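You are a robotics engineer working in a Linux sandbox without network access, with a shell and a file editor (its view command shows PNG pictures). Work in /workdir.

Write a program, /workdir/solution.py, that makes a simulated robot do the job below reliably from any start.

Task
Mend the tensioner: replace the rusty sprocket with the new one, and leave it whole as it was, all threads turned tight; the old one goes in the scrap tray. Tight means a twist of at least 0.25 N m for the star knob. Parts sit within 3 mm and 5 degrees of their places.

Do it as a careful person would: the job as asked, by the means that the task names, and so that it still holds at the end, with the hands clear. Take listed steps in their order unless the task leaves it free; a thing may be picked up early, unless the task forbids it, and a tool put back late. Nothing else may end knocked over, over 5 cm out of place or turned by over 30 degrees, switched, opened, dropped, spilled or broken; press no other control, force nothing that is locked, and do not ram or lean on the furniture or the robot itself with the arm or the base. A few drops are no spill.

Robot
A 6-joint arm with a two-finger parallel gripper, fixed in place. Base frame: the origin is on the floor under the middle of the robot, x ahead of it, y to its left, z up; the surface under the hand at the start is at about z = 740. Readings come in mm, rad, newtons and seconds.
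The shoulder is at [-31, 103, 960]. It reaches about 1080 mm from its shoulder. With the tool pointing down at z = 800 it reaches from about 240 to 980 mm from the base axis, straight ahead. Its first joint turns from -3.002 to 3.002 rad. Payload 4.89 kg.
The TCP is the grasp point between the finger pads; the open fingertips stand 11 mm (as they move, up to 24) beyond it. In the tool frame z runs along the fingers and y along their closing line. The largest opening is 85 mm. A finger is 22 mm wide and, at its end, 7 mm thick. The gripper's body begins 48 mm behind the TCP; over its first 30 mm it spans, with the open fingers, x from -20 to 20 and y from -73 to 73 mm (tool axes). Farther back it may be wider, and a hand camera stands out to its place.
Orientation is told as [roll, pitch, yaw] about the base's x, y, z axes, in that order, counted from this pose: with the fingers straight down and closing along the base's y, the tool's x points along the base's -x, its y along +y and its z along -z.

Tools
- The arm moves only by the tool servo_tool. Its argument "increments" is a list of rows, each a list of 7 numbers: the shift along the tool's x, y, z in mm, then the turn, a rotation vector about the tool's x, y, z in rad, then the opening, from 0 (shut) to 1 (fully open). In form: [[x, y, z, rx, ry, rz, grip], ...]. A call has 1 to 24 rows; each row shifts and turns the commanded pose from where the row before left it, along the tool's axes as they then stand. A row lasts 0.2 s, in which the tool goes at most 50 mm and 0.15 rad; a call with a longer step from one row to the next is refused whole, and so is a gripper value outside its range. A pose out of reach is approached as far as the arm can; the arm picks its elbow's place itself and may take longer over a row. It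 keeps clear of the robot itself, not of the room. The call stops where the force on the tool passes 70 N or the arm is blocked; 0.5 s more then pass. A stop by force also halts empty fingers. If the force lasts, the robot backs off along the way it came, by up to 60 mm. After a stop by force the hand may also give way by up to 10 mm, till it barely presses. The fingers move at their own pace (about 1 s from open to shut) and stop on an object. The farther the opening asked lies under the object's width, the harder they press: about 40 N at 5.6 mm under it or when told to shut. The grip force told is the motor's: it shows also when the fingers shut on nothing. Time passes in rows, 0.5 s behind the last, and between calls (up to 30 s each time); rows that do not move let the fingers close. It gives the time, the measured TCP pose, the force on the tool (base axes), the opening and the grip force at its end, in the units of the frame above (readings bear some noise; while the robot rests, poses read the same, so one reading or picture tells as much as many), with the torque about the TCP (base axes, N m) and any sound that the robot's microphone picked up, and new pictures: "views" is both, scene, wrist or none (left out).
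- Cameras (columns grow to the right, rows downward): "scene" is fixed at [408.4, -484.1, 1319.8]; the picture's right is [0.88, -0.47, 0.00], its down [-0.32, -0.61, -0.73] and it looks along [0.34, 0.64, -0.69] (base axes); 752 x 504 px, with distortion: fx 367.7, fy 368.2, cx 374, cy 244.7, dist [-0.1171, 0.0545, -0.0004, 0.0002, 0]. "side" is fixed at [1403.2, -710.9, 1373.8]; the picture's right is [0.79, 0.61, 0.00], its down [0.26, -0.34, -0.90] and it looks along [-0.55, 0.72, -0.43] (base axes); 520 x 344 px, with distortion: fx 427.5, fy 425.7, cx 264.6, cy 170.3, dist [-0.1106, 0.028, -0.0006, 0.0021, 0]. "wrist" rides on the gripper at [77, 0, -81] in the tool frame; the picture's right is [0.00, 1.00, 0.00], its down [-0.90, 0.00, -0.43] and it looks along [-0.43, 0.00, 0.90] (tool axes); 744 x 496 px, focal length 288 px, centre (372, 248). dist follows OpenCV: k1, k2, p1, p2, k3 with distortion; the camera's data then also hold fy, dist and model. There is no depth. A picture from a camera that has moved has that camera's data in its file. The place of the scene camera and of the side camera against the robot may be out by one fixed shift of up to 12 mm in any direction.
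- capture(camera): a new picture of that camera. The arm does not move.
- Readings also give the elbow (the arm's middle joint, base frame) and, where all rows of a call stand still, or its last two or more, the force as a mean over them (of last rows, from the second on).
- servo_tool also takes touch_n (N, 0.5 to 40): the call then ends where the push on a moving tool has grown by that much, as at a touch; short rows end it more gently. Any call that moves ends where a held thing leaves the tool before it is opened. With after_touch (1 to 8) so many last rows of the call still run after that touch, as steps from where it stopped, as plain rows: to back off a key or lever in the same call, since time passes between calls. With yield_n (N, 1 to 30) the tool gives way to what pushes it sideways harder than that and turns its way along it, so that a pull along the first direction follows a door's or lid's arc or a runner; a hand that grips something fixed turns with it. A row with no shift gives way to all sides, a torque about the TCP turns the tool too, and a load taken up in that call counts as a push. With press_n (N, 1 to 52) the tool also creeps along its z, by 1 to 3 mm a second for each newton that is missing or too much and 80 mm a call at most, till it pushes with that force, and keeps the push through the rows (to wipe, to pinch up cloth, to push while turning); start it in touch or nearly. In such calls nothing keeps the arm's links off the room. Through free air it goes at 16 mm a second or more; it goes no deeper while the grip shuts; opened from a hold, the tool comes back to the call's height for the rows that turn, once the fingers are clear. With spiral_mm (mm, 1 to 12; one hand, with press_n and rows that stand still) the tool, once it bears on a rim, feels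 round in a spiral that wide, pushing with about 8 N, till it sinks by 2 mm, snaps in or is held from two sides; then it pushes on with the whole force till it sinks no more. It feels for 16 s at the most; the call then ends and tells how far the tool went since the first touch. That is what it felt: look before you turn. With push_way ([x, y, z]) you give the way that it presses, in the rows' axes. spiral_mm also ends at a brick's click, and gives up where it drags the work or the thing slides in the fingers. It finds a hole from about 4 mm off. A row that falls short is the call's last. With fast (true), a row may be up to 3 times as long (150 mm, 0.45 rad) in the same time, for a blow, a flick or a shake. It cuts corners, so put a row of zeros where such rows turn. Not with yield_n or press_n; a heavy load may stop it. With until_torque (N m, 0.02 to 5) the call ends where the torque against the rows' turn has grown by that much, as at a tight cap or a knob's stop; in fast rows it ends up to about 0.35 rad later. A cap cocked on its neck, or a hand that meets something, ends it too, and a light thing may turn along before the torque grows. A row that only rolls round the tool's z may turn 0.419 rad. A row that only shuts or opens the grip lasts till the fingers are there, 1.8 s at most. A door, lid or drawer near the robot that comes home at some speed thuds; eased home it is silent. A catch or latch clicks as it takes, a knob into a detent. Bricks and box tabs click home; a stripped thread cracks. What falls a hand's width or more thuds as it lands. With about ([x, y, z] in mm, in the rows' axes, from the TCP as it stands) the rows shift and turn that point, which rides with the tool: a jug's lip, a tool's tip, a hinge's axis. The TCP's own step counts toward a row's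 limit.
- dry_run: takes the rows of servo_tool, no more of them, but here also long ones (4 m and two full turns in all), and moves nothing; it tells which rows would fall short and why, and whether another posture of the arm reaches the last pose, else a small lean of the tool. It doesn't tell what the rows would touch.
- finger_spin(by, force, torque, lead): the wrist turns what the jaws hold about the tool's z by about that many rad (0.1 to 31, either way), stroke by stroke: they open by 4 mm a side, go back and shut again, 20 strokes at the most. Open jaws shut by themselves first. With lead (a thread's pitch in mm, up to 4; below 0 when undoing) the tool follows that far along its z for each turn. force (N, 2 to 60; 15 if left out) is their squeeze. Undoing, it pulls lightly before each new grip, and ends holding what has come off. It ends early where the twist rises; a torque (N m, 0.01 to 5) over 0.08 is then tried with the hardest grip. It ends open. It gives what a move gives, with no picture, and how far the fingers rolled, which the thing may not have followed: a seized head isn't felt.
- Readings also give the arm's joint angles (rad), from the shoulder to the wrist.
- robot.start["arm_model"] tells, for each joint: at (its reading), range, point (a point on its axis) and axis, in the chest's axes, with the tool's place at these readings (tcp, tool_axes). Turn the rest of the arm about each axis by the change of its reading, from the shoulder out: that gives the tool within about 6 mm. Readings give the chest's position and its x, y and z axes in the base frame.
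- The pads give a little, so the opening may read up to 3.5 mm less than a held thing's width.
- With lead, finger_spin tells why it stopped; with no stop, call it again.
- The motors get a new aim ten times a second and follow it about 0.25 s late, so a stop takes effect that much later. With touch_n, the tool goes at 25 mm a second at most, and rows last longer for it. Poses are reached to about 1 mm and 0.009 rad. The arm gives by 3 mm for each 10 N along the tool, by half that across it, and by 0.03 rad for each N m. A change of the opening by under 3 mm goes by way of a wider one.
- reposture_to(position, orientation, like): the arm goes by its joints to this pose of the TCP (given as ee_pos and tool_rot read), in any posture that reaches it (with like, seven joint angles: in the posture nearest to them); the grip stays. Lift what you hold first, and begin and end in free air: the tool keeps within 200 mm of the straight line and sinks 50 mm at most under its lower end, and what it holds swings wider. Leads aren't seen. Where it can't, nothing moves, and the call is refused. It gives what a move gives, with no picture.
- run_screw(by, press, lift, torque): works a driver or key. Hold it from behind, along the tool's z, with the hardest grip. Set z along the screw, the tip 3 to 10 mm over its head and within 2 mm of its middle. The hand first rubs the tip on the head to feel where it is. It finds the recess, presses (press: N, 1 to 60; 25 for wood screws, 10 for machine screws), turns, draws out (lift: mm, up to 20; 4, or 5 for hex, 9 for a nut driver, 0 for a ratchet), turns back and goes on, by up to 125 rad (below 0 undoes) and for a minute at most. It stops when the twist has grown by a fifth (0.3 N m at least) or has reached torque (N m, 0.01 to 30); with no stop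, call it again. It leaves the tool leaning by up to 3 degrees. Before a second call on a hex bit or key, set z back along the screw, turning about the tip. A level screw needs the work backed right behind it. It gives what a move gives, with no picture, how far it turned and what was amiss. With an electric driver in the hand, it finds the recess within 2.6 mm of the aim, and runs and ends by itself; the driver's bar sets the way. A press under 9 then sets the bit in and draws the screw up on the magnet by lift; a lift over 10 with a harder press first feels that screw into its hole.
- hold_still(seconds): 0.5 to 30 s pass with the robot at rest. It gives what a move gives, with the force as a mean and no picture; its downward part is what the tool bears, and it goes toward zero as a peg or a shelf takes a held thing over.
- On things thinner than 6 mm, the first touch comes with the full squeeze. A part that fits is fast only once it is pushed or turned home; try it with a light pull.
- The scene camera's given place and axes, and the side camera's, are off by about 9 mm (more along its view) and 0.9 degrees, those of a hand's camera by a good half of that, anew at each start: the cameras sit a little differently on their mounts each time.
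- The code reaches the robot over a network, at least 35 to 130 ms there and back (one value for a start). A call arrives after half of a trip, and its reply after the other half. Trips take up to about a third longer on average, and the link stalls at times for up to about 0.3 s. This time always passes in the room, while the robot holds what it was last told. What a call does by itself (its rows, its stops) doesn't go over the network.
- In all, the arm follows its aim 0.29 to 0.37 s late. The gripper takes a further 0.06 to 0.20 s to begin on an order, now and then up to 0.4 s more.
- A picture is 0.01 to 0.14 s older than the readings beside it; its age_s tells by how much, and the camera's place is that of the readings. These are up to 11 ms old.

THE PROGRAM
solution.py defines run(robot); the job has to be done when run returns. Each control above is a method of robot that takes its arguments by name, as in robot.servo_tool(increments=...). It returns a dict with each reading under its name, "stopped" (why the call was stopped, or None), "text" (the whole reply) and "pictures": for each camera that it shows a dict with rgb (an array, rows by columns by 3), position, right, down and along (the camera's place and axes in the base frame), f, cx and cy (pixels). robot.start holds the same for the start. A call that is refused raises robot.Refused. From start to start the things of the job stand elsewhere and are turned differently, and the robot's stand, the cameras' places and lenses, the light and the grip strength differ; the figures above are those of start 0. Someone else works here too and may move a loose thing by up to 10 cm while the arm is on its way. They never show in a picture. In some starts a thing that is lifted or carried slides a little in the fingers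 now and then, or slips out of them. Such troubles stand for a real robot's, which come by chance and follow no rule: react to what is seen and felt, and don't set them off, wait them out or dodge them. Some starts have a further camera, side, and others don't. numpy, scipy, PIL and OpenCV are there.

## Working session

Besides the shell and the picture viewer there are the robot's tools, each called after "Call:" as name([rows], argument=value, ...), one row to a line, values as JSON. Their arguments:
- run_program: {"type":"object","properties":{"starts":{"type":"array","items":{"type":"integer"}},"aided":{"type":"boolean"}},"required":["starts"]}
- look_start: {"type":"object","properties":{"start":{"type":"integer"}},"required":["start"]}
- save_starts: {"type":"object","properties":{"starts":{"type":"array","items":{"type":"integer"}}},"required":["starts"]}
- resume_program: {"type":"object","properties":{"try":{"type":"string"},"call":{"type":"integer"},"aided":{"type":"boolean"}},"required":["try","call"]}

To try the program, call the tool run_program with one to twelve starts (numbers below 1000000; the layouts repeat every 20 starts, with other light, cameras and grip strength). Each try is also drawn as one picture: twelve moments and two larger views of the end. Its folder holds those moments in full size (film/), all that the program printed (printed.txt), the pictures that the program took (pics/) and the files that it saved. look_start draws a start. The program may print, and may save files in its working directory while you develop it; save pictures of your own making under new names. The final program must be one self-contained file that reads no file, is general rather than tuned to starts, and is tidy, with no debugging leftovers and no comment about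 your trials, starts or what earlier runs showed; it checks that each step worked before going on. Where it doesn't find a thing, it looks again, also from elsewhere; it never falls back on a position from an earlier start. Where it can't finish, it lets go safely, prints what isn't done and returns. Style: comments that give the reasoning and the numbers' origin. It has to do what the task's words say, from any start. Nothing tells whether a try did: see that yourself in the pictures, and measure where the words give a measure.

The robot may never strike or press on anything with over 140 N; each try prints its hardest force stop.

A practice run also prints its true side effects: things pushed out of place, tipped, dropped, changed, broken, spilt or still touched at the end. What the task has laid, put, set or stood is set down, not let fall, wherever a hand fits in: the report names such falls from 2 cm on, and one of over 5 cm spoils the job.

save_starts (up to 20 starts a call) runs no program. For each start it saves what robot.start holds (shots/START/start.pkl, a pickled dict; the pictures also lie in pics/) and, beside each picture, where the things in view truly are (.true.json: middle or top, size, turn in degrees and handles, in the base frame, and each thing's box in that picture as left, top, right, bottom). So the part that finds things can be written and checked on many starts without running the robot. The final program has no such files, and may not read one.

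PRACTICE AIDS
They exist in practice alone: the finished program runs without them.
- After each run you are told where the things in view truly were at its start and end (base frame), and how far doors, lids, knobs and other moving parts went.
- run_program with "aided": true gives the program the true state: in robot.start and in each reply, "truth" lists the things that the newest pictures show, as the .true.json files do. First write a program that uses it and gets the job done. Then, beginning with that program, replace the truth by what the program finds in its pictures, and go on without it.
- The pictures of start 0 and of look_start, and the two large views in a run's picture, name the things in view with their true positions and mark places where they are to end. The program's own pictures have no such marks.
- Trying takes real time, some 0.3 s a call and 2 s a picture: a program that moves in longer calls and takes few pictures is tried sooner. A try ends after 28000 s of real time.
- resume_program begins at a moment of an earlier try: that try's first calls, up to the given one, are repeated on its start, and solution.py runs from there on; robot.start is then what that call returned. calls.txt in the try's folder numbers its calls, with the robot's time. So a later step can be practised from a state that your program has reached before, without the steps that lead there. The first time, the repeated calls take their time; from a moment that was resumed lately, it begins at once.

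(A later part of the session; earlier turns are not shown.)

```bash
cd /workdir; ls runs/019_start12; cat runs/019_start12/printed.txt | head -50; cat runs/019_start12/log.txt | cut -c1-260 | sed -n '1,400p' | grep -n "" | tail -120; cat dev/tail.py; cat dev/x2.py
```

```text
calls.txt
film
film.png
log.txt
pics
printed.txt
solution.py
v001.png
v002.png
v005.png
v007.png
v009.png
v011.png
v013.png
v015.png
v017.png
v019.png
v021.png
v023.png
v025.png
v027.png
v030.png
v034.png
v044.png
v055.png
v066.png
v075.png
v083.png
v085.png
v088.png
v106.png
v108.png
v127.png
v129.png
views.pkl
Trouble: the rusty sprocket is in the way of something.
Trouble: the rusty sprocket is in the way of something.
Trouble: the rusty sprocket is in the way of something.
Trouble: the rusty sprocket is in the way of something.
Trouble: the rusty sprocket is in the way of something.
Trouble: the rusty sprocket is in the way of something.
Not done: put the rusty sprocket in the scrap tray; put the new sprocket on; put the spacer collar on; put the chain guard on; screw the star knob on; tighten the star knob; check the result.
49:#45 128.7 _aside>get>unscrew>reach_knob>reach_axle [619.9, 126.3, 870.6] [0.0, -0.003, 0.785] F [0.0, -0.6, 0.0] Mz 0.01 w 85.2 0.1  
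50:#46 130.3 _aside>get>unscrew>reach_knob>reach_axle [613.5, 120.0, 870.2] [0.0, -0.003, 0.421] F [0.4, -0.5, -0.3] Mz -0.02 w 55.0 0.0  
51:#47 131.6 _aside>get>unscrew>reach_knob>reach_axle [613.8, 120.2, 862.1] [0.0, -0.003, 0.422] F [-0.7, 0.0, -0.2] Mz -0.01 w 55.0 0.0  
52:#48 132.8 ew>reach_knob>reach_axle>surround>settle [613.8, 120.2, 862.1] [0.0, -0.003, 0.422] F [-0.1, 0.4, -0.1] Mz 0.02 w 55.0 0.1  
53:#49 134.0 ew>reach_knob>reach_axle>surround>settle [614.9, 119.8, 862.2] [0.0, -0.003, 0.422] F [0.8, 0.8, 1.1] Mz 0.02 w 55.0 0.2  
54:#50 136.6 rew>reach_knob>reach_axle>surround>lower [615.6, 119.6, 837.8] [0.0, -0.003, 0.422] F [0.0, 0.0, 0.6] Mz 0.0 w 55.0 0.0  
55:#51 208.0 put_aside>get>unscrew>spin [615.1, 120.3, 843.1] [0.005, 0.004, 2.685] F [0.4, 0.2, -0.1] Mz -0.02 w 57.4 0.0  ['fingers rolled: -14.835']
56:#52 209.5 put_aside>get>unscrew>reach_knob>on_axle [615.6, 121.3, 868.1] [0.0, -0.004, 2.684] F [-0.4, 0.1, -0.5] Mz -0.04 w 57.4 0.1  
57:#53 213.3 put_aside>get>unscrew>reach_knob>on_axle [621.8, 126.0, 870.1] [0.0, -0.004, 0.789] F [0.8, 0.0, 0.5] Mz 0.01 w 85.4 0.1  
58:#54 214.5 put_aside>get>unscrew>reach_knob>on_axle [621.1, 125.2, 860.2] [0.0, -0.004, 0.79] F [-0.3, -0.3, 0.4] Mz -0.01 w 85.4 0.1  
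59:#55 PIC put_aside>get>unscrew>reach_knob>on_axle
60:NOTE on axle star knob [-0.2  -0.22  6.88] 0.8585858585858586
61:#56 216.1 _aside>get>unscrew>reach_knob>reach_axle [620.2, 125.7, 870.7] [0.0, -0.004, 0.79] F [-0.6, 0.5, 0.1] Mz -0.01 w 85.4 0.1  
62:#57 217.6 _aside>get>unscrew>reach_knob>reach_axle [614.1, 118.9, 869.7] [0.002, -0.002, 0.586] F [-0.1, -0.2, -0.2] Mz -0.01 w 55.1 0.1  
63:#58 218.8 _aside>get>unscrew>reach_knob>reach_axle [614.2, 119.0, 865.5] [0.0, -0.002, 0.586] F [-0.4, 0.7, 0.0] Mz 0.01 w 55.1 0.0  
64:#59 220.0 ew>reach_knob>reach_axle>surround>settle [614.2, 119.0, 865.4] [0.0, -0.002, 0.586] F [-0.2, -0.3, 0.5] Mz -0.03 w 55.1 0.0  
65:#60 221.3 ew>reach_knob>reach_axle>surround>settle [615.1, 119.5, 865.3] [0.0, -0.002, 0.586] F [0.4, 0.3, 0.5] Mz -0.01 w 55.1 0.1  
66:#61 223.9 rew>reach_knob>reach_axle>surround>lower [616.1, 119.9, 841.8] [0.0, -0.002, 0.586] F [-0.4, -0.1, 0.1] Mz -0.01 w 55.1 0.1  
67:#62 297.6 put_aside>get>unscrew>spin [614.9, 120.3, 846.3] [-0.002, -0.007, 2.669] F [0.3, -0.5, -0.3] Mz 0.0 w 57.4 0.1  ['fingers rolled: -14.661']
68:#63 299.1 put_aside>get>unscrew>reach_knob>on_axle [615.4, 119.7, 871.0] [0.002, 0.0, 2.669] F [-0.1, -1.2, 0.8] Mz 0.02 w 57.4 0.1  
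69:#64 302.9 put_aside>get>unscrew>reach_knob>on_axle [621.2, 124.5, 870.1] [0.002, 0.002, 0.785] F [-0.3, 0.7, -0.8] Mz 0.0 w 84.9 0.0  
70:#65 304.1 put_aside>get>unscrew>reach_knob>on_axle [620.6, 124.7, 859.6] [0.002, 0.002, 0.785] F [-0.4, -0.9, 0.2] Mz -0.01 w 84.9 0.0  
71:#66 PIC put_aside>get>unscrew>reach_knob>on_axle
72:NOTE on axle star knob [ 0.09 -0.41  9.03] 0.8958333333333334
73:#67 305.8 _aside>get>unscrew>reach_knob>reach_axle [620.9, 124.9, 870.0] [0.002, 0.002, 0.785] F [-0.3, -0.5, 0.4] Mz 0.0 w 84.9 0.0  
74:#68 307.1 _aside>get>unscrew>reach_knob>reach_axle [614.4, 119.2, 869.4] [0.0, 0.0, 0.686] F [0.4, 0.6, 0.1] Mz 0.0 w 55.3 0.1  
75:#69 308.3 _aside>get>unscrew>reach_knob>reach_axle [616.2, 118.9, 867.4] [0.0, 0.0, 0.688] F [0.4, -0.5, 0.3] Mz -0.02 w 55.3 0.0  
76:#70 309.6 ew>reach_knob>reach_axle>surround>settle [616.1, 118.9, 867.4] [0.0, 0.0, 0.688] F [1.0, 0.4, -0.4] Mz -0.04 w 55.3 0.0  
77:#71 310.8 ew>reach_knob>reach_axle>surround>settle [615.3, 119.8, 867.6] [0.0, 0.0, 0.688] F [-0.3, 0.9, -0.3] Mz -0.01 w 55.3 0.0  
78:#72 313.4 rew>reach_knob>reach_axle>surround>lower [615.8, 118.6, 843.2] [0.0, 0.0, 0.688] F [-0.1, 0.3, -0.8] Mz 0.0 w 55.3 0.0  
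79:#73 322.3 put_aside>get>unscrew>spin [615.4, 119.8, 848.4] [0.003, 0.0, 2.61] F [0.1, -0.2, -0.8] Mz 0.01 w 39.3 42.8 it has come off its thread and is still held ['fingers rolled: -1.92']
80:#74 323.7 put_aside>get>unscrew>grip>fingers [615.4, 119.8, 848.4] [0.003, 0.0, 2.61] F [0.2, 0.3, -1.3] Mz 0.03 w 39.3 43.0  
81:#75 PIC put_aside>get>unscrew>see_grasp
82:NOTE grasp star knob [ 0.95  0.01 -0.31] 0.8695652173913043
83:#76 326.3 _aside>set_down>_bring2>bring_over>carry [616.6, 119.7, 864.5] [0.003, 0.0, 2.61] F [-0.5, 0.5, 0.2] Mz 0.01 w 39.3 43.2  
84:#77 330.7 _aside>set_down>_bring2>bring_over>carry [539.4, 47.6, 864.9] [0.0, 0.002, 0.267] F [0.1, 1.0, 0.3] Mz 0.01 w 39.3 42.9  
85:#78 336.4 put_aside>set_down>lower [540.0, 48.2, 794.6] [0.0, 0.002, 0.267] F [0.8, -0.7, -0.1] Mz 0.0 w 39.3 42.6  
86:#79 339.0 put_aside>set_down>lower [539.9, 48.7, 773.9] [0.0, 0.002, 0.267] F [0.0, 0.2, 0.4] Mz 0.02 w 39.3 42.3 stopped in row 10: touch 
87:#80 340.8 put_aside>set_down>let_go>fingers [539.9, 48.7, 773.9] [0.0, 0.002, 0.267] F [0.1, 0.5, -0.6] Mz 0.0 w 55.5 0.1  
88:#81 343.4 put_aside>set_down>let_go [540.9, 48.3, 872.3] [0.0, 0.0, 0.267] F [-0.4, 0.1, 0.5] Mz 0.0 w 55.5 0.1  
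89:#82 345.2 put_aside>find>overlook [554.8, 62.7, 940.0] [-0.002, 0.0, 0.791] F [-0.1, 0.3, 1.0] Mz -0.02 w 85.2 0.1  
90:#83 PIC put_aside>find>overlook
91:#84 347.1 put_aside>free_spots>overlook [539.5, 68.6, 970.0] [-0.004, -0.002, 0.791] F [0.3, -0.8, 0.5] Mz -0.01 w 85.2 0.2  
92:#85 PIC put_aside>free_spots>overlook
93:#86 349.2 put_aside>get>on_axle [622.8, 123.4, 868.7] [0.002, 0.0, 0.791] F [0.3, 0.4, 0.0] Mz 0.0 w 85.2 0.0  
94:#87 350.5 put_aside>get>on_axle [622.5, 125.2, 859.6] [0.002, 0.0, 0.791] F [-0.8, -0.1, -0.1] Mz 0.03 w 85.2 0.0  
95:#88 PIC put_aside>get>on_axle
96:NOTE on axle chain guard [-0.35  0.06  0.24] 0.9405940594059405
97:#89 352.1 put_aside>get>reach_axle [621.8, 125.9, 869.8] [0.002, 0.0, 0.791] F [0.0, 1.1, 0.1] Mz 0.02 w 85.2 0.0  
98:#90 355.7 put_aside>get>reach_axle [597.6, 138.3, 868.9] [-0.002, -0.002, -0.777] F [0.2, -0.4, 0.4] Mz 0.01 w 70.4 0.1  
99:#91 357.1 put_aside>get>reach_axle [597.8, 136.9, 831.3] [-0.002, -0.002, -0.775] F [0.2, -0.5, -0.9] Mz 0.02 w 70.4 0.1  
100:#92 358.4 put_aside>get>reach_axle>surround>settle [597.8, 136.9, 831.3] [-0.002, -0.002, -0.775] F [-0.1, -0.3, 0.3] Mz 0.0 w 70.4 0.1  
101:#93 359.6 put_aside>get>reach_axle>surround>settle [597.9, 138.4, 832.5] [-0.002, -0.001, -0.784] F [-0.8, 0.1, 0.2] Mz -0.01 w 70.4 0.0  
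102:#94 360.8 put_aside>get>reach_axle>surround>settle [597.3, 139.3, 833.6] [-0.002, -0.001, -0.784] F [0.2, -0.2, 0.2] Mz 0.02 w 70.4 0.0  
103:#95 362.2 put_aside>get>reach_axle>surround>settle [596.4, 138.5, 833.5] [-0.002, -0.001, -0.784] F [-0.6, 0.0, -0.2] Mz 0.0 w 70.4 0.1  
104:#96 363.4 put_aside>get>reach_axle>surround>settle [597.2, 138.0, 833.5] [-0.002, -0.001, -0.784] F [0.2, 0.2, 0.5] Mz -0.04 w 70.4 0.1  
105:#97 366.0 put_aside>get>reach_axle>surround>lower [595.4, 138.7, 810.0] [-0.002, -0.001, -0.784] F [0.9, -0.5, -0.4] Mz 0.01 w 70.4 0.0  
106:#98 368.1 put_aside>get>grip>fingers [595.8, 139.0, 810.3] [0.0, -0.001, -0.784] F [-0.2, -0.3, -0.4] Mz 0.0 w 54.1 41.5  
107:#99 370.7 _aside>set_down>_bring2>bring_over>carry [596.7, 138.3, 855.2] [0.0, -0.001, -0.784] F [0.4, -0.6, -0.5] Mz -0.01 w 54.1 41.9  
108:#100 373.3 _aside>set_down>_bring2>bring_over>carry [634.1, -38.8, 856.3] [0.0, -0.001, -0.784] F [-0.4, -0.4, -0.8] Mz -0.01 w 54.1 42.2  
109:#101 378.9 put_aside>set_down>lower [632.9, -38.3, 786.1] [0.0, -0.001, -0.784] F [0.4, 0.7, -0.9] Mz 0.0 w 54.1 41.1  
110:#102 381.5 put_aside>set_down>lower [633.7, -39.3, 764.8] [0.002, -0.002, -0.784] F [1.0, 0.0, 0.2] Mz 0.01 w 54.1 41.6 stopped in row 10: touch 
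111:#103 383.3 put_aside>set_down>let_go>fingers [633.7, -39.3, 764.8] [0.002, -0.002, -0.785] F [-0.8, 0.2, 0.9] Mz 0.05 w 70.3 0.1  
112:#104 386.2 put_aside>set_down>let_go [634.9, -38.3, 868.6] [0.002, -0.002, -0.785] F [-0.3, 0.3, -0.5] Mz 0.02 w 70.3 0.0  
113:#105 389.6 put_aside>find>overlook [647.6, -25.9, 940.5] [-0.002, 0.0, 0.789] F [0.3, 0.7, -0.5] Mz 0.0 w 85.2 0.1  
114:#106 PIC put_aside>find>overlook
115:#107 391.9 put_aside>free_spots>overlook [537.1, 71.8, 969.2] [-0.002, 0.0, 0.789] F [-0.3, -0.9, 0.2] Mz -0.02 w 85.2 0.1  
116:#108 PIC put_aside>free_spots>overlook
117:#109 394.3 put_aside>get>on_axle [616.0, 120.6, 871.0] [0.0, -0.002, 0.787] F [0.4, 0.6, -0.7] Mz -0.02 w 15.8 0.1  
118:#110 395.5 put_aside>get>on_axle [615.1, 119.0, 857.7] [0.0, -0.002, 0.787] F [0.2, -0.6, 0.1] Mz 0.04 w 15.8 0.0  
119:#111 396.7 put_aside>get>on_axle>settle [615.1, 119.0, 857.9] [0.0, -0.002, 0.787] F [0.3, -0.3, 0.4] Mz -0.01 w 15.8 0.1  
120:#112 397.9 put_aside>get>on_axle>settle [614.5, 120.1, 856.9] [0.0, -0.002, 0.787] F [0.7, 0.4, -0.7] Mz 0.04 w 15.8 0.1  
121:#113 401.5 put_aside>get>on_axle>lower [614.9, 120.6, 821.9] [0.0, -0.002, 0.787] F [-0.6, 0.2, 0.7] Mz 0.01 w 15.8 0.2 stopped in row 15: touch 
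122:NOTE probe spacer collar True -0.5574752930436944
123:#114 403.0 put_aside>get>reach_axle [614.7, 120.6, 835.6] [0.0, -0.002, 0.787] F [0.9, 0.3, -0.3] Mz -0.04 w 37.7 0.1  
124:#115 404.3 put_aside>get>reach_axle>surround>settle [614.7, 120.6, 835.6] [0.0, -0.002, 0.787] F [0.5, -0.2, -0.7] Mz 0.0 w 37.7 0.1  
125:#116 405.5 put_aside>get>reach_axle>surround>settle [614.7, 120.6, 835.6] [0.0, -0.002, 0.787] F [0.0, 0.2, 0.1] Mz 0.0 w 37.7 0.0  
126:#117 406.7 put_aside>get>reach_axle>surround>settle [615.4, 119.7, 835.6] [0.0, -0.002, 0.787] F [0.4, 0.9, -0.1] Mz 0.02 w 37.7 0.1  
127:#118 409.3 put_aside>get>reach_axle>surround>lower [614.5, 120.7, 811.7] [0.0, -0.002, 0.787] F [0.7, 1.0, -0.4] Mz 0.01 w 37.7 0.1  
128:#119 411.4 put_aside>get>grip>fingers [614.7, 120.4, 811.7] [0.0, -0.002, 0.787] F [0.3, -0.6, 0.1] Mz -0.01 w 22.0 43.2  
129:#120 414.0 _aside>set_down>_bring2>bring_over>carry [616.2, 119.7, 857.3] [0.0, -0.002, 0.787] F [-0.2, -0.6, 0.5] Mz -0.01 w 22.0 42.5  
130:#121 416.1 _aside>set_down>_bring2>bring_over>carry [689.8, 37.3, 857.1] [0.0, -0.002, 0.787] F [0.9, 0.2, -0.1] Mz 0.05 w 22.0 42.3  
131:#122 421.7 put_aside>set_down>lower [691.3, 39.3, 787.4] [0.0, -0.002, 0.787] F [-0.2, -0.1, -0.9] Mz -0.03 w 22.0 42.8  
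132:#123 424.4 put_aside>set_down>lower [691.6, 39.4, 765.5] [0.0, -0.002, 0.787] F [0.1, -0.3, 0.4] Mz -0.02 w 22.0 42.6 stopped in row 10: touch 
133:#124 426.2 put_aside>set_down>let_go>fingers [691.6, 39.4, 765.5] [0.0, -0.002, 0.787] F [0.8, 0.2, -0.6] Mz 0.02 w 37.7 0.1  
134:#125 429.0 put_aside>set_down>let_go [691.7, 38.9, 870.0] [0.0, -0.002, 0.787] F [-0.2, 0.1, 0.0] Mz 0.01 w 37.7 0.0  
135:#126 430.5 put_aside>find>overlook [705.1, 55.3, 941.5] [0.0, -0.002, 0.787] F [-0.5, -0.5, -0.2] Mz 0.01 w 84.5 0.0  
136:#127 PIC put_aside>find>overlook
137:#128 433.2 scrap>find>overlook [832.9, -28.6, 941.3] [0.002, -0.002, 0.787] F [-0.2, -0.3, 0.4] Mz 0.01 w 84.5 0.0  
138:#129 PIC scrap>find>overlook
139:#130 436.1 scrap>get>on_axle [615.4, 119.6, 874.4] [0.0, -0.005, 0.787] F [0.2, 0.7, 0.7] Mz -0.02 w 21.8 0.0  
140:#131 437.3 scrap>get>on_axle [615.0, 118.2, 868.2] [0.002, -0.004, 0.787] F [0.1, -0.2, -0.1] Mz 0.01 w 21.8 0.0  
141:#132 438.5 scrap>get>on_axle>settle [615.0, 118.2, 868.2] [0.0, -0.004, 0.787] F [0.0, 0.4, 1.0] Mz 0.0 w 21.8 0.1  
142:#133 439.7 scrap>get>on_axle>settle [615.3, 119.2, 865.8] [0.0, -0.004, 0.787] F [-0.6, 0.1, 0.2] Mz -0.04 w 21.8 0.0  
143:#134 441.0 scrap>get>on_axle>settle [614.8, 120.0, 864.7] [0.0, -0.004, 0.787] F [-0.1, 0.2, -0.5] Mz 0.02 w 21.8 0.1  
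144:#135 445.7 scrap>get>on_axle>lower [616.6, 121.3, 809.6] [0.0, -0.004, 0.787] F [-0.5, 0.6, 0.7] Mz 0.01 w 21.8 0.1 stopped in row 20: touch 
145:NOTE probe rusty sprocket True -0.6547478925995165
146:#136 447.1 scrap>get>reach_axle [615.4, 121.3, 821.8] [0.0, -0.004, 0.787] F [0.4, 0.2, 0.3] Mz -0.02 w 50.1 0.1  
147:#137 448.3 scrap>get>reach_axle>surround>settle [615.4, 121.3, 821.7] [0.0, -0.004, 0.787] F [0.6, -0.3, 0.4] Mz 0.01 w 50.1 0.1  
148:#138 449.6 scrap>get>reach_axle>surround>settle [615.9, 120.3, 821.8] [0.0, -0.004, 0.787] F [0.8, 0.1, -1.1] Mz 0.0 w 50.1 0.0  
149:#139 450.8 scrap>get>reach_axle>surround>settle [615.2, 119.7, 822.9] [0.0, -0.004, 0.787] F [-0.1, -0.4, 0.1] Mz 0.0 w 50.1 0.1  
150:#140 453.4 scrap>get>reach_axle>surround>lower [615.2, 119.9, 797.6] [0.0, -0.004, 0.787] F [0.2, 0.6, -0.4] Mz -0.02 w 50.1 0.0  
151:#141 455.4 scrap>get>grip>fingers [615.1, 119.9, 797.6] [0.002, -0.004, 0.787] F [-0.2, 0.3, -1.0] Mz 0.01 w 33.4 43.4  
152:#142 458.4 scrap>_bring2>carry [615.6, 120.7, 825.9] [0.006, -0.002, 0.787] F [4.4, -0.2, -0.2] Mz 0.01 w 9.6 42.8 stopped in row 12: the force on the tool passed its limit at 84 N (the readings are from after the stop) ['stops so far: 1, the hardest at 84 N']
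153:Trouble: the rusty sprocket is in the way of something.
154:#143 460.5 scrap>_bring2>bring_over>carry [615.5, 120.6, 826.4] [0.007, -0.005, 0.787] F [4.4, -1.1, 0.4] Mz 0.06 w 9.6 43.1 stopped in row 8: the force on the tool passed its limit at 83 N (the readings are from after the stop) ['stops so far: 2, the hardest 
155:Trouble: the rusty sprocket is in the way of something.
156:#144 462.7 scrap>_bring2>bring_over>carry [615.5, 120.3, 827.2] [0.007, -0.003, 0.787] F [5.3, -1.1, -8.9] Mz -0.02 w 9.6 43.1 stopped in row 8: the force on the tool passed its limit at 84 N (the readings are from after the stop) ['stops so far: 3, the hardes
157:Trouble: the rusty sprocket is in the way of something.
158:#145 464.6 scrap>_bring2>bring_over>carry [615.4, 120.3, 827.3] [0.005, -0.005, 0.787] F [4.0, 0.3, -4.2] Mz 0.05 w 9.6 43.3 stopped in row 7: the force on the tool passed its limit at 83 N (the readings are from after the stop) ['stops so far: 4, the hardest 
159:Trouble: the rusty sprocket is in the way of something.
160:#146 466.7 scrap>_bring2>bring_over>carry [615.4, 120.2, 827.7] [0.007, -0.005, 0.789] F [6.3, -0.5, -8.1] Mz 0.0 w 9.6 43.0 stopped in row 7: the force on the tool passed its limit at 84 N (the readings are from after the stop) ['stops so far: 5, the hardest 
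161:Trouble: the rusty sprocket is in the way of something.
162:#147 468.7 scrap>_bring2>bring_over>carry [615.2, 120.1, 827.9] [0.007, -0.007, 0.789] F [4.0, 0.6, -2.5] Mz -0.06 w 9.6 43.5 stopped in row 7: the force on the tool passed its limit at 82 N (the readings are from after the stop) ['stops so far: 6, the hardest
163:Trouble: the rusty sprocket is in the way of something.
164:#148 470.6 give_up>_bring2>bring_over>carry [615.3, 120.1, 828.0] [0.009, -0.005, 0.789] F [5.1, -0.8, -4.5] Mz 0.09 w 9.6 43.2 stopped in row 7: the force on the tool passed its limit at 81 N (the readings are from after the stop) ['stops so far: 7, the harde
165:#149 471.8 give_up>lower [615.2, 120.1, 827.9] [0.007, -0.007, 0.789] F [2.7, 2.1, -0.9] Mz 0.11 w 9.6 42.5 stopped in row 3: touch ['stops so far: 7, the hardest at 84 N']
166:#150 473.6 give_up>fingers [614.2, 119.4, 827.9] [0.007, -0.007, 0.789] F [0.2, 0.2, -0.1] Mz 0.02 w 25.4 0.0  ['stops so far: 7, the hardest at 84 N']
167:#151 476.7 give_up [615.7, 119.7, 939.8] [0.007, -0.007, 0.789] F [0.7, -0.2, 0.3] Mz 0.0 w 25.4 0.0  ['stops so far: 7, the hardest at 84 N']
168:Not done: put the rusty sprocket in the scrap tray; put the new sprocket on; put the spacer collar on; put the chain guard on; screw the star knob on; tighten the star knob; check the result.


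# ======== development wrapper (not part of the final program)
import pickle, traceback, inspect, time, builtins
np.set_printoptions(precision=2,suppress=True,linewidth=200)
LOG=open('log.txt','w')
def log(*a): builtins.print(*a,file=LOG,flush=True)
def print(*a): log(*a); builtins.print(*a)
class Spy:
    def __init__(s,robot):
        s.r=robot; s.start=robot.start; s.Refused=robot.Refused; s.n=0; s.last=robot.start; s.job=None; s.views=[]
    def who(s):
        return '>'.join(f.function for f in inspect.stack(0)[2:][::-1] if f.function not in ('send','picture','look','go','run','do','_run','attempt','call','<module>','<listcomp>','main','_run_module_as_main','_run_code','move','travel'))[-70:]
    def __getattr__(s,name):
        f=getattr(s.r,name)
        def call(**kw):
            rep=f(**kw); s.n+=1
            if name=='capture':
                pic={k:v for k,v in rep['pictures'][kw['camera']].items() if k!='rgb'}
                j=s.job
                s.views.append(dict(n=s.n,who=s.who(),pic=pic,cam=kw['camera'],ee_pos=s.last['ee_pos'],tool_rot=s.last['tool_rot'],width=s.last['gripper_width'],truth=rep.get('truth'),
                    mount=j and j.arm.mount,frame=j and j.frame,held=j and j.held and j.held.name,grasp=j and j.grasp,seen=j and {p.name:a for p,a in j.seen.items()},
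                    stack=j and [p.name for p in j.stack],bench=j and j.bench,ahead=j and j.ahead))
                cv2.imwrite(f'v{s.n:03d}.png',rep['pictures'][kw['camera']]['rgb'][:,:,::-1],[cv2.IMWRITE_PNG_COMPRESSION,3])
                log(f'#{s.n} PIC',s.who())
            elif 'ee_pos' in rep:
                s.last=rep
                extra=[l for l in rep['text'].split('\n') if not l.startswith(('clock','ee_pos','tool_rot','force','mean force','moment','gripper_w','grip_f','joint','elbow','chest','stopped','strokes'))]
                log(f'#{s.n} {rep["clock"]}',s.who()[-40:],rep['ee_pos'],rep['tool_rot'],'F',rep['force'],'Mz',rep['moment'][2],'w',rep['gripper_width'],rep['grip_force'],(rep['stopped'] or '').replace('the force on the tool changed by as much as was asked','touch').split('; the commanded')[0][:200],extra or '')
            return rep
        return call
Job.note=lambda s,*w: log('NOTE',*w)
_init=Job.__init__
def _init2(s,robot):
    _init(s,robot); robot.job=s
Job.__init__=_init2
_measure=Job.measure
def _measure2(s,g):
    ok=_measure(s,g)
    if ok:
        y=np.round(yaw_of(s.frame)/(np.pi/4))*np.pi/4; uv=turn(-y*UP)@s.frame[:3,3]
        log('NOTE frame err u,v,z,deg',wrap(uv[:2],10),round(s.bench-740,2),round(np.degrees(yaw_of(s.frame)-y),2),'mount',s.arm.mount[:3,3])
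    else: log('NOTE measure failed')
    return ok
Job.measure=_measure2
_run=run
def run(robot):
    spy=Spy(robot)
    try: _run(spy)
    except Exception: print('CRASH',traceback.format_exc()[-600:])
    pickle.dump(spy.views,open('views.pkl','wb'))

# ======== experiment: drops while carrying
P_DROP=0.5; P_LIFT=0.4
_bring=Job.bring_over
def _bring2(job,at,yaw):
    arm=job.arm; part=job.held
    if not hasattr(job,'rng'): job.rng=np.random.default_rng(int(job.robot.start['pictures']['scene']['rgb'].sum())+SEED); job.done=set()
    rng=job.rng; key=(part.name,distance(at[:2,3],job.axle)<40)
    fresh=key not in job.done; job.done.add(key)
    if not fresh or rng.random()>P_DROP: return _bring(job,at,yaw)
    place=job.hand_for(upright(at[:2,3],job.bench+CARRY),yaw); g=(part.width+2)/85; top=place[2]-arm.aim[2]; h=rng.uniform(30,90)
    if rng.random()<P_LIFT and h<top:
        rows=[[0,0,-6,0,0,0,0]]*int(h/6)+[[0,0,-6,0,0,0,g]]*3; how=f'lift {h:.0f}'
    else:
        job.carry(z=place[2],step=6)
        d=arm.tool[:3,:3].T@np.r_[place[:2]-arm.aim[:2],0]; n=max(int(np.ceil(np.linalg.norm(d)/25)),1); d/=n; k=int(rng.integers(1,n+1))
        rows=[[*d,0,0,0,0]]*k+[[*(d*(j<n-k)),0,0,0,g] for j in range(2)]; how=f'carry {k}/{n}'
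    arm.reading=job.robot.servo_tool(increments=[[float(x) for x in r] for r in rows]); arm.aim=arm.state
    arm.fingers(0.0); xy=arm.state[:2].copy()
    try: job.check_hold()
    finally:
        job.overlook(xy)
        t=[t for t in job.robot.views[-1]['truth'] if t['name']==part.name]
        print('DROP',part.name,'on' if key[1] else 'off',how,'#',job.robot.n,*((apply(inverse(job.frame),t[0]['centre']).round(0),'moved',round(distance(t[0]['centre'],xy)),'tilt',t[0]['tilt']) if t else ['unseen']))
Job.bring_over=_bring2
attempt=partial(attempt,tries=6)
```

```bash
cd /workdir; grep -n "def check_hold" -A 10 dev/p3_v2.py; grep -n "def holds" -A3 dev/p2_v2.py; for s in 13 14 15 16 17 18 19 20 21 22 23; do echo "== $s"; cat runs/019_start$s/printed.txt | cut -c1-150 | uniq -c | head -24; done
```

```text
265:    def check_hold(self):
266-        part = self.held
267-        if not self.arm.holds(part):
268-            self.held, self.seen[part] = None, upright(self.arm.state[:2], self.bench)
269-            if distance(self.arm.state, self.axle) < 40:
270-                self.stack.add(part)
271-            raise Trouble(f"the {part.name} has left the fingers")
272-
273-    def carry(self, **goal):
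274-        stopped = self.arm.move(**goal)
275-        self.check_hold()
182:    def holds(self, part):
183-        return self.reading["grip_force"] > 5 and abs(self.reading["gripper_width"] - part.width) < 4.5
184-
185-    def picture(self, camera="wrist"):
== 13
      1 DROP chain guard off lift 37 # 89 [-25.  -0.  53.] moved 1 tilt 0
      1 Trouble: the chain guard has left the fingers.
      1 DROP spacer collar off carry 2/6 # 127 [ 51. -79.  10.] moved 107 tilt 90
      1 Trouble: the spacer collar has left the fingers.
      1 Trouble: the spacer collar is not in sight.
      1 Trouble: the spacer collar has left the fingers.
      1 Trouble: a move ended early (stopped in row 3: the held thing left the tool; the commanded pose is now the measured one).
      2 Trouble: the spacer collar has left the fingers.
      1 Not done: take the spacer collar off; put the rusty sprocket in the scrap tray; put the new sprocket on; put the spacer collar on; put the chain guard
== 14
      1 DROP spacer collar off carry 2/5 # 129 [ 67. -16.   6.] moved 21 tilt 0
      1 Trouble: the spacer collar has left the fingers.
      1 DROP rusty sprocket off carry 6/11 # 169 [153.  23.  10.] moved 38 tilt 0
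      1 Trouble: the rusty sprocket has left the fingers.
      1 DROP star knob on carry 6/7 # 300 [  31. -235.   14.] moved 234 tilt 180
      2 Trouble: the star knob has left the fingers.
      1 Trouble: the star knob is not where it was seen.
      1 The tensioner has its new sprocket and is tight; the rusty one is in the scrap tray.
== 15
      1 DROP chain guard off carry 1/7 # 105 [-22. -99.   7.] moved 67 tilt 180
      1 Trouble: the chain guard has left the fingers.
      5 Trouble: the chain guard is not in sight.
      1 Not done: take the chain guard off; take the spacer collar off; put the rusty sprocket in the scrap tray; put the new sprocket on; put the spacer coll
== 16
      1 DROP spacer collar off carry 2/6 # 106 [  39. -197.   10.] moved 132 tilt 90
      1 Trouble: the spacer collar has left the fingers.
      1 Trouble: the spacer collar is not in sight.
      1 DROP new sprocket on carry 6/6 # 217 [-0. -0. 36.] moved 2 tilt 0
      1 Trouble: the new sprocket has left the fingers.
      1 DROP spacer collar on carry 2/7 # 265 [ 85. -99.   6.] moved 80 tilt 180
      1 Trouble: the spacer collar has left the fingers.
      1 DROP chain guard on carry 6/7 # 309 [-16. -87.   7.] moved 87 tilt 180
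      1 Trouble: the chain guard has left the fingers.
      5 Trouble: the chain guard does not go down over the stud.
      1 Not done: put the chain guard on; screw the star knob on; tighten the star knob; check the result.
== 17
      1 DROP star knob off carry 4/5 # 76 [-58. -99.  15.] moved 3 tilt 0
      1 Trouble: the star knob has left the fingers.
      1 DROP chain guard off carry 4/8 # 113 [ -66. -100.    8.] moved 42 tilt 0
      1 Trouble: the chain guard has left the fingers.
      1 DROP spacer collar off carry 2/4 # 152 [ -4. -71.   7.] moved 33 tilt 0
      1 Trouble: the spacer collar has left the fingers.
      1 DROP new sprocket on lift 53 # 212 [  20. -164.   11.] moved 5 tilt 0
      1 Trouble: the new sprocket has left the fingers.
      1 DROP spacer collar on carry 4/5 # 252 [-89. -65.  11.] moved 111 tilt 90
      1 Trouble: the spacer collar has left the fingers.
      1 Trouble: the spacer collar is not in sight.
      1 DROP star knob on lift 86 # 364 [-116. -236.   15.] moved 145 tilt 180
      1 Trouble: the star knob has left the fingers.
      2 Trouble: the star knob is not in sight.
      1 Trouble: the star knob is not where it was seen.
      2 Trouble: the star knob is not in sight.
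      1 Not done: screw the star knob on; tighten the star knob; check the result.
== 18
      1 DROP star knob off carry 3/5 # 85 [ -45. -136.   14.] moved 30 tilt 180
      1 Trouble: the star knob has left the fingers.
      1 Trouble: the star knob is not where it was seen.
      2 Trouble: the star knob is not in sight.
      1 Trouble: the star knob is not where it was seen.
      1 Trouble: the star knob is not in sight.
      1 Not done: take the star knob off; take the chain guard off; take the spacer collar off; put the rusty sprocket in the scrap tray; put the new sprocket
== 19
      1 DROP star knob off carry 3/5 # 79 [ -31. -190.   16.] moved 90 tilt 59
      1 Trouble: the star knob has left the fingers.
      1 Trouble: the star knob is not in sight.
      1 DROP chain guard off carry 3/6 # 162 [ 15. -72.   7.] moved 35 tilt 0
      6 Trouble: the chain guard has left the fingers.
      1 Not done: take the chain guard off; take the spacer collar off; put the rusty sprocket in the scrap tray; put the new sprocket on; put the spacer coll
== 20
      1 DROP star knob off carry 5/5 # 72 [  23. -172.   14.] moved 74 tilt 180
      2 Trouble: the star knob has left the fingers.
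      4 Trouble: the star knob is not in sight.
      1 Not done: take the star knob off; take the chain guard off; take the spacer collar off; put the rusty sprocket in the scrap tray; put the new sprocket
== 21
      1 DROP spacer collar off lift 45 # 126 [ 0. -0. 52.] moved 1 tilt 0
      1 Trouble: the spacer collar has left the fingers.
      1 DROP rusty sprocket off carry 4/8 # 167 [206.  68.  14.] moved 76 tilt 0
      1 Trouble: the rusty sprocket has left the fingers.
      1 DROP new sprocket on carry 3/10 # 192 [137. -48.  10.] moved 34 tilt 0
      1 Trouble: the new sprocket has left the fingers.
      1 DROP spacer collar on carry 3/5 # 243 [126. -63.   6.] moved 140 tilt 0
      1 Trouble: the spacer collar has left the fingers.
      1 DROP star knob on carry 5/5 # 325 [-158.  -93.   16.] moved 183 tilt 58
      1 Trouble: the star knob has left the fingers.
      5 Trouble: the star knob is not in sight.
      1 Not done: screw the star knob on; tighten the star knob; check the result.
== 22
      1 DROP chain guard off carry 3/7 # 104 [ -76. -120.   16.] moved 49 tilt 8
      1 Trouble: the chain guard has left the fingers.
      1 Trouble: the chain guard is not where it was seen.
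      1 DROP spacer collar off carry 1/7 # 202 [ 20. -63.   6.] moved 14 tilt 0
      1 Trouble: the spacer collar has left the fingers.
      1 DROP rusty sprocket off carry 1/7 # 241 [ 75. -35.  10.] moved 16 tilt 180
      1 Trouble: the rusty sprocket has left the fingers.
      1 Trouble: the fingers met something on their way down to the rusty sprocket.
      1 DROP spacer collar on lift 68 # 341 [  26. -166.    6.] moved 2 tilt 0
      1 Trouble: the spacer collar has left the fingers.
      1 DROP chain guard on carry 4/8 # 385 [-63. -69.  13.] moved 36 tilt 11
      2 Trouble: the chain guard has left the fingers.
      1 DROP star knob on carry 2/5 # 488 [   3. -196.   14.] moved 172 tilt 180
      1 Trouble: the star knob has left the fingers.
      1 Trouble: the star knob is not where it was seen.
      3 Trouble: the star knob is not in sight.
      1 Trouble: the star knob is not where it was seen.
      1 Not done: screw the star knob on; tighten the star knob; check the result.
== 23
      1 DROP spacer collar off carry 3/6 # 109 [ 50. -56.   6.] moved 39 tilt 0
      1 Trouble: the spacer collar has left the fingers.
      1 DROP rusty sprocket off lift 47 # 147 [-0.  0. 36.] moved 1 tilt 0
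      1 Trouble: the rusty sprocket has left the fingers.
      1 DROP spacer collar on carry 5/6 # 209 [ 127. -118.   10.] moved 173 tilt 90
      1 Trouble: the spacer collar has left the fingers.
      1 Trouble: the spacer collar is not in sight.
      1 DROP star knob on carry 2/5 # 341 [-111. -176.   16.] moved 193 tilt 58
      1 Trouble: the star knob has left the fingers.
      1 Trouble: the star knob is not in sight.
      2 Trouble: the star knob has left the fingers.
      1 Trouble: the star knob is not in sight.
      1 The tensioner has its new sprocket and is tight; the rusty one is in the scrap tray.
```

```bash
cd /workdir; cut -c1-230 runs/019_start13/log.txt | awk '/DROP spacer/{f=1} f' | grep -v "PIC\|overlook" | head -70
```

```text
DROP spacer collar off carry 2/6 # 127 [ 51. -79.  10.] moved 107 tilt 90
Trouble: the spacer collar has left the fingers.
NOTE fallen spacer collar 1 0.78 [-11.34 -22.35  75.2 ] 23
NOTE fallen spacer collar 1 0.75 [ 51.82 144.9   22.84] 88
NOTE fallen spacer collar 1 0.74 [43.47  4.32 56.26] 82
NOTE fallen spacer collar 1 0.71 [ 43.21 -11.52  54.18] 82
NOTE fallen spacer collar 1 0.71 [ 43.54 -11.4   56.69] 82
NOTE fallen spacer collar 1 0.76 [ 10.63 -19.5   64.84] 8
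NOTE fallen spacer collar 1 0.75 [  7.31 -12.53  56.26] 7
NOTE fallen spacer collar 1 0.74 [  62.73 -137.96   37.55] 84
NOTE fallen spacer collar 1 0.74 [  62.25 -137.23   32.93] 84
NOTE fallen spacer collar 1 0.8 [-78.88 -13.09  27.38] 92
NOTE fallen spacer collar 1 0.77 [-78.85 -13.09  26.98] 93
NOTE fallen spacer collar 1 0.77 [-78.88 -13.1   27.3 ] 93
NOTE fallen spacer collar 1 1.0 [ 182.47 -133.84   19.13] 65
NOTE fallen spacer collar 1 0.74 [247.21 -50.55   4.13] 61
Trouble: the spacer collar is not in sight.
NOTE fallen spacer collar 1 1.0 [ 52.98 -77.6    4.16] 91
NOTE fallen spacer collar 1 0.71 [-69.54  17.41  23.07] 19
NOTE fallen spacer collar 3 0.89 [ 50.76 -78.7   11.02] 91
NOTE fallen spacer collar 3 0.88 [ 50.76 -78.69  10.95] 91
#234 716.0 put_aside>get>rescue>grip_fallen [491.0, -351.4, 870.7] [0.0, 0.002, -1.359] F [-0.9, -0.9, -0.1] Mz 0.01 w 38.1 0.0  
#235 717.7 put_aside>get>rescue>grip_fallen [491.3, -350.7, 815.7] [0.0, 0.002, -1.359] F [0.2, 0.2, 0.4] Mz -0.02 w 38.1 0.1  
#236 718.9 put_aside>get>rescue>grip_fallen>settle [491.3, -350.7, 815.8] [0.0, 0.002, -1.359] F [0.2, -0.1, 0.3] Mz 0.04 w 38.1 0.0  
#237 722.7 put_aside>get>rescue>grip_fallen>lower [491.0, -352.1, 777.6] [-0.002, 0.0, -1.359] F [0.5, 0.6, 0.9] Mz 0.0 w 38.1 0.1 stopped in row 16: touch 
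#238 723.9 put_aside>get>rescue>grip_fallen [490.9, -352.5, 779.1] [0.0, 0.002, -1.359] F [0.1, -0.6, -0.1] Mz 0.03 w 38.1 0.0  
#239 726.1 put_aside>get>rescue>grip_fallen>fingers [491.5, -353.3, 785.0] [0.002, -0.002, -1.359] F [-0.3, -0.1, 13.3] Mz 0.02 w 0.1 26.1  
Trouble: the spacer collar has left the fingers.
Trouble: a move ended early (stopped in row 3: the held thing left the tool; the commanded pose is now the measured one).
NOTE fallen spacer collar 1 0.78 [  8.17 -13.25  64.99] 15
NOTE fallen spacer collar 1 0.77 [ 38.52 -43.85  52.05] 87
NOTE fallen spacer collar 1 0.72 [-17.2   42.95   1.54] 92
NOTE fallen spacer collar 1 0.72 [ 10.97 -23.77  74.09] 22
NOTE fallen spacer collar 1 0.76 [ 52.01 137.72  39.58] 15
NOTE fallen spacer collar 1 0.76 [ 54.91 142.22  30.39] 17
NOTE fallen spacer collar 1 0.75 [ 54.95 142.06  30.66] 17
NOTE fallen spacer collar 1 0.74 [ 42.04 -49.41  47.9 ] 82
NOTE fallen spacer collar 1 0.72 [ 10.34 -19.57  64.87] 3
NOTE fallen spacer collar 1 0.72 [  62.41 -137.54   34.81] 84
NOTE fallen spacer collar 1 0.71 [ 41.93 -49.02  47.17] 82
NOTE fallen spacer collar 1 0.74 [-76.05 -10.16  86.97] 92
NOTE fallen spacer collar 1 0.73 [-76.52  -9.9   91.66] 88
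NOTE fallen spacer collar 1 0.85 [181.6  -99.92  18.52] 65
NOTE fallen spacer collar 1 0.84 [ 181.27 -139.82   17.69] 64
NOTE fallen spacer collar 3 0.74 [202.75 -62.9   36.16] 55
#318 985.1 put_aside>get>rescue>grip_fallen [505.0, -503.9, 870.1] [-0.002, 0.002, -0.19] F [0.2, 0.4, -0.7] Mz -0.01 w 38.0 0.0  
#319 986.6 put_aside>get>rescue>grip_fallen [505.0, -504.3, 838.5] [-0.002, 0.002, -0.19] F [1.2, 0.4, 0.1] Mz 0.04 w 38.0 0.1  
#320 987.8 put_aside>get>rescue>grip_fallen>settle [505.0, -504.3, 838.7] [-0.004, 0.002, -0.19] F [-0.6, -0.1, -0.8] Mz -0.02 w 38.0 0.1  
#321 989.0 put_aside>get>rescue>grip_fallen>settle [507.0, -503.7, 838.6] [-0.004, 0.002, -0.19] F [-0.9, -0.5, -0.1] Mz -0.01 w 38.0 0.1  
#322 990.2 put_aside>get>rescue>grip_fallen>settle [507.0, -503.8, 838.6] [-0.004, 0.002, -0.19] F [-0.7, 0.3, -0.5] Mz -0.01 w 38.0 0.1  
#323 991.4 put_aside>get>rescue>grip_fallen>settle [507.7, -502.8, 838.8] [-0.004, 0.002, -0.19] F [0.9, 0.5, 0.6] Mz 0.0 w 38.0 0.1  
#324 995.4 put_aside>get>rescue>grip_fallen>lower [507.7, -502.5, 794.1] [-0.004, 0.002, -0.19] F [0.1, 0.7, -0.2] Mz 0.04 w 38.0 0.0  
#325 997.4 put_aside>get>rescue>grip_fallen>fingers [507.7, -502.5, 794.1] [-0.004, 0.002, -0.19] F [0.0, -0.1, -0.8] Mz 0.0 w 0.0 27.3  
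Trouble: the spacer collar has left the fingers.
NOTE fallen spacer collar 1 0.77 [ 51.51 147.81  23.53] 25
NOTE fallen spacer collar 1 0.74 [ 53.22 145.6   24.66] 12
NOTE fallen spacer collar 1 0.76 [ 41.45 -48.07  45.39] 82
NOTE fallen spacer collar 1 0.72 [  7.32 -13.22  56.77] 7
NOTE fallen spacer collar 1 0.72 [ 18.39 -32.73  39.54] 21
NOTE fallen spacer collar 1 0.72 [  7.25 -13.08  56.51] 7
NOTE fallen spacer collar 1 0.71 [ 19.63 -36.53  45.03] 22
NOTE fallen spacer collar 3 0.81 [ 51.05 -79.91  10.79] 91
#365 1114.7 put_aside>get>rescue>grip_fallen [489.8, -351.9, 869.3] [0.002, 0.003, -1.352] F [-0.4, 0.3, -1.0] Mz 0.03 w 38.2 0.1  
#366 1116.3 put_aside>get>rescue>grip_fallen [489.1, -351.5, 814.3] [0.002, 0.003, -1.351] F [1.1, -0.2, -0.3] Mz 0.04 w 38.2 0.1  
#367 1117.5 put_aside>get>rescue>grip_fallen>settle [489.0, -351.4, 814.3] [0.002, 0.003, -1.351] F [0.0, 0.1, 1.0] Mz -0.02 w 38.2 0.0  
#368 1118.7 put_aside>get>rescue>grip_fallen>settle [489.8, -350.9, 814.4] [0.002, 0.003, -1.351] F [0.4, -0.8, 0.1] Mz 0.0 w 38.2 0.0  
#369 1122.4 put_aside>get>rescue>grip_fallen>lower [491.1, -350.8, 777.6] [0.0, 0.003, -1.351] F [0.4, 0.3, 0.6] Mz -0.02 w 38.2 0.2 stopped in row 15: touch 
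#370 1123.6 put_aside>get>rescue>grip_fallen [490.4, -351.2, 778.6] [0.002, 0.003, -1.351] F [-0.5, -1.0, 0.5] Mz 0.0 w 38.2 0.1  
#371 1125.6 put_aside>get>rescue>grip_fallen>fingers [491.6, -351.9, 784.7] [0.006, -0.002, -1.351] F [0.9, 1.6, 14.0] Mz 0.0 w 0.0 26.2  
Trouble: the spacer collar has left the fingers.
```

```bash
cd /workdir; ls runs/019_start13/v2[23]*; python3 dev/mont.py v/a.png 2 1 - runs/019_start13/v231.png runs/019_start13/v233.png; cat dev/lib.py; cat dev/mont.py
```

```text
runs/019_start13/v221.png
runs/019_start13/v223.png
runs/019_start13/v225.png
runs/019_start13/v227.png
runs/019_start13/v229.png
runs/019_start13/v231.png
runs/019_start13/v233.png
import pickle,sys,glob,os,re,numpy as np,cv2
sys.path.insert(0,'/workdir/dev')
from core import *
np.set_printoptions(precision=2,suppress=True,linewidth=200)
PARTS={p.name:p for p in (KNOB,GUARD,COLLAR,OLD,NEW,TRAY)}
def views(d): return pickle.load(open(d+'/views.pkl','rb'))
def view(d,v):
    pic=dict(v['pic']); pic['rgb']=cv2.imread(f"{d}/v{v['n']:03d}.png")[:,:,::-1]
    return View(pic,v['mount'],tool_pose(v),v['width'])
def truth(v,name):
    for t in v['truth'] or []:
        if t['name']==name: return t
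import sys
from PIL import Image, ImageDraw
# usage: mont.py out cols scale [crop l,t,r,b | -] files...
import os
if os.path.exists(sys.argv[1]): os.remove(sys.argv[1])
out,cols,scale,crop=sys.argv[1],int(sys.argv[2]),float(sys.argv[3]),sys.argv[4]
ims=[]
for f in sys.argv[5:]:
    im=Image.open(f).convert('RGB')
    if crop!='-': im=im.crop(tuple(map(int,crop.split(','))))
    im=im.resize((int(im.width*scale),int(im.height*scale)),Image.LANCZOS)
    ImageDraw.Draw(im).text((3,3),f[-38:],fill=(255,0,255))
    ims.append(im)
w=max(i.width for i in ims);h=max(i.height for i in ims)
W=Image.new('RGB',(w*cols,h*((len(ims)+cols-1)//cols)))
for i,im in enumerate(ims): W.paste(im,((i%cols)*w,(i//cols)*h))
W.save(out)
```

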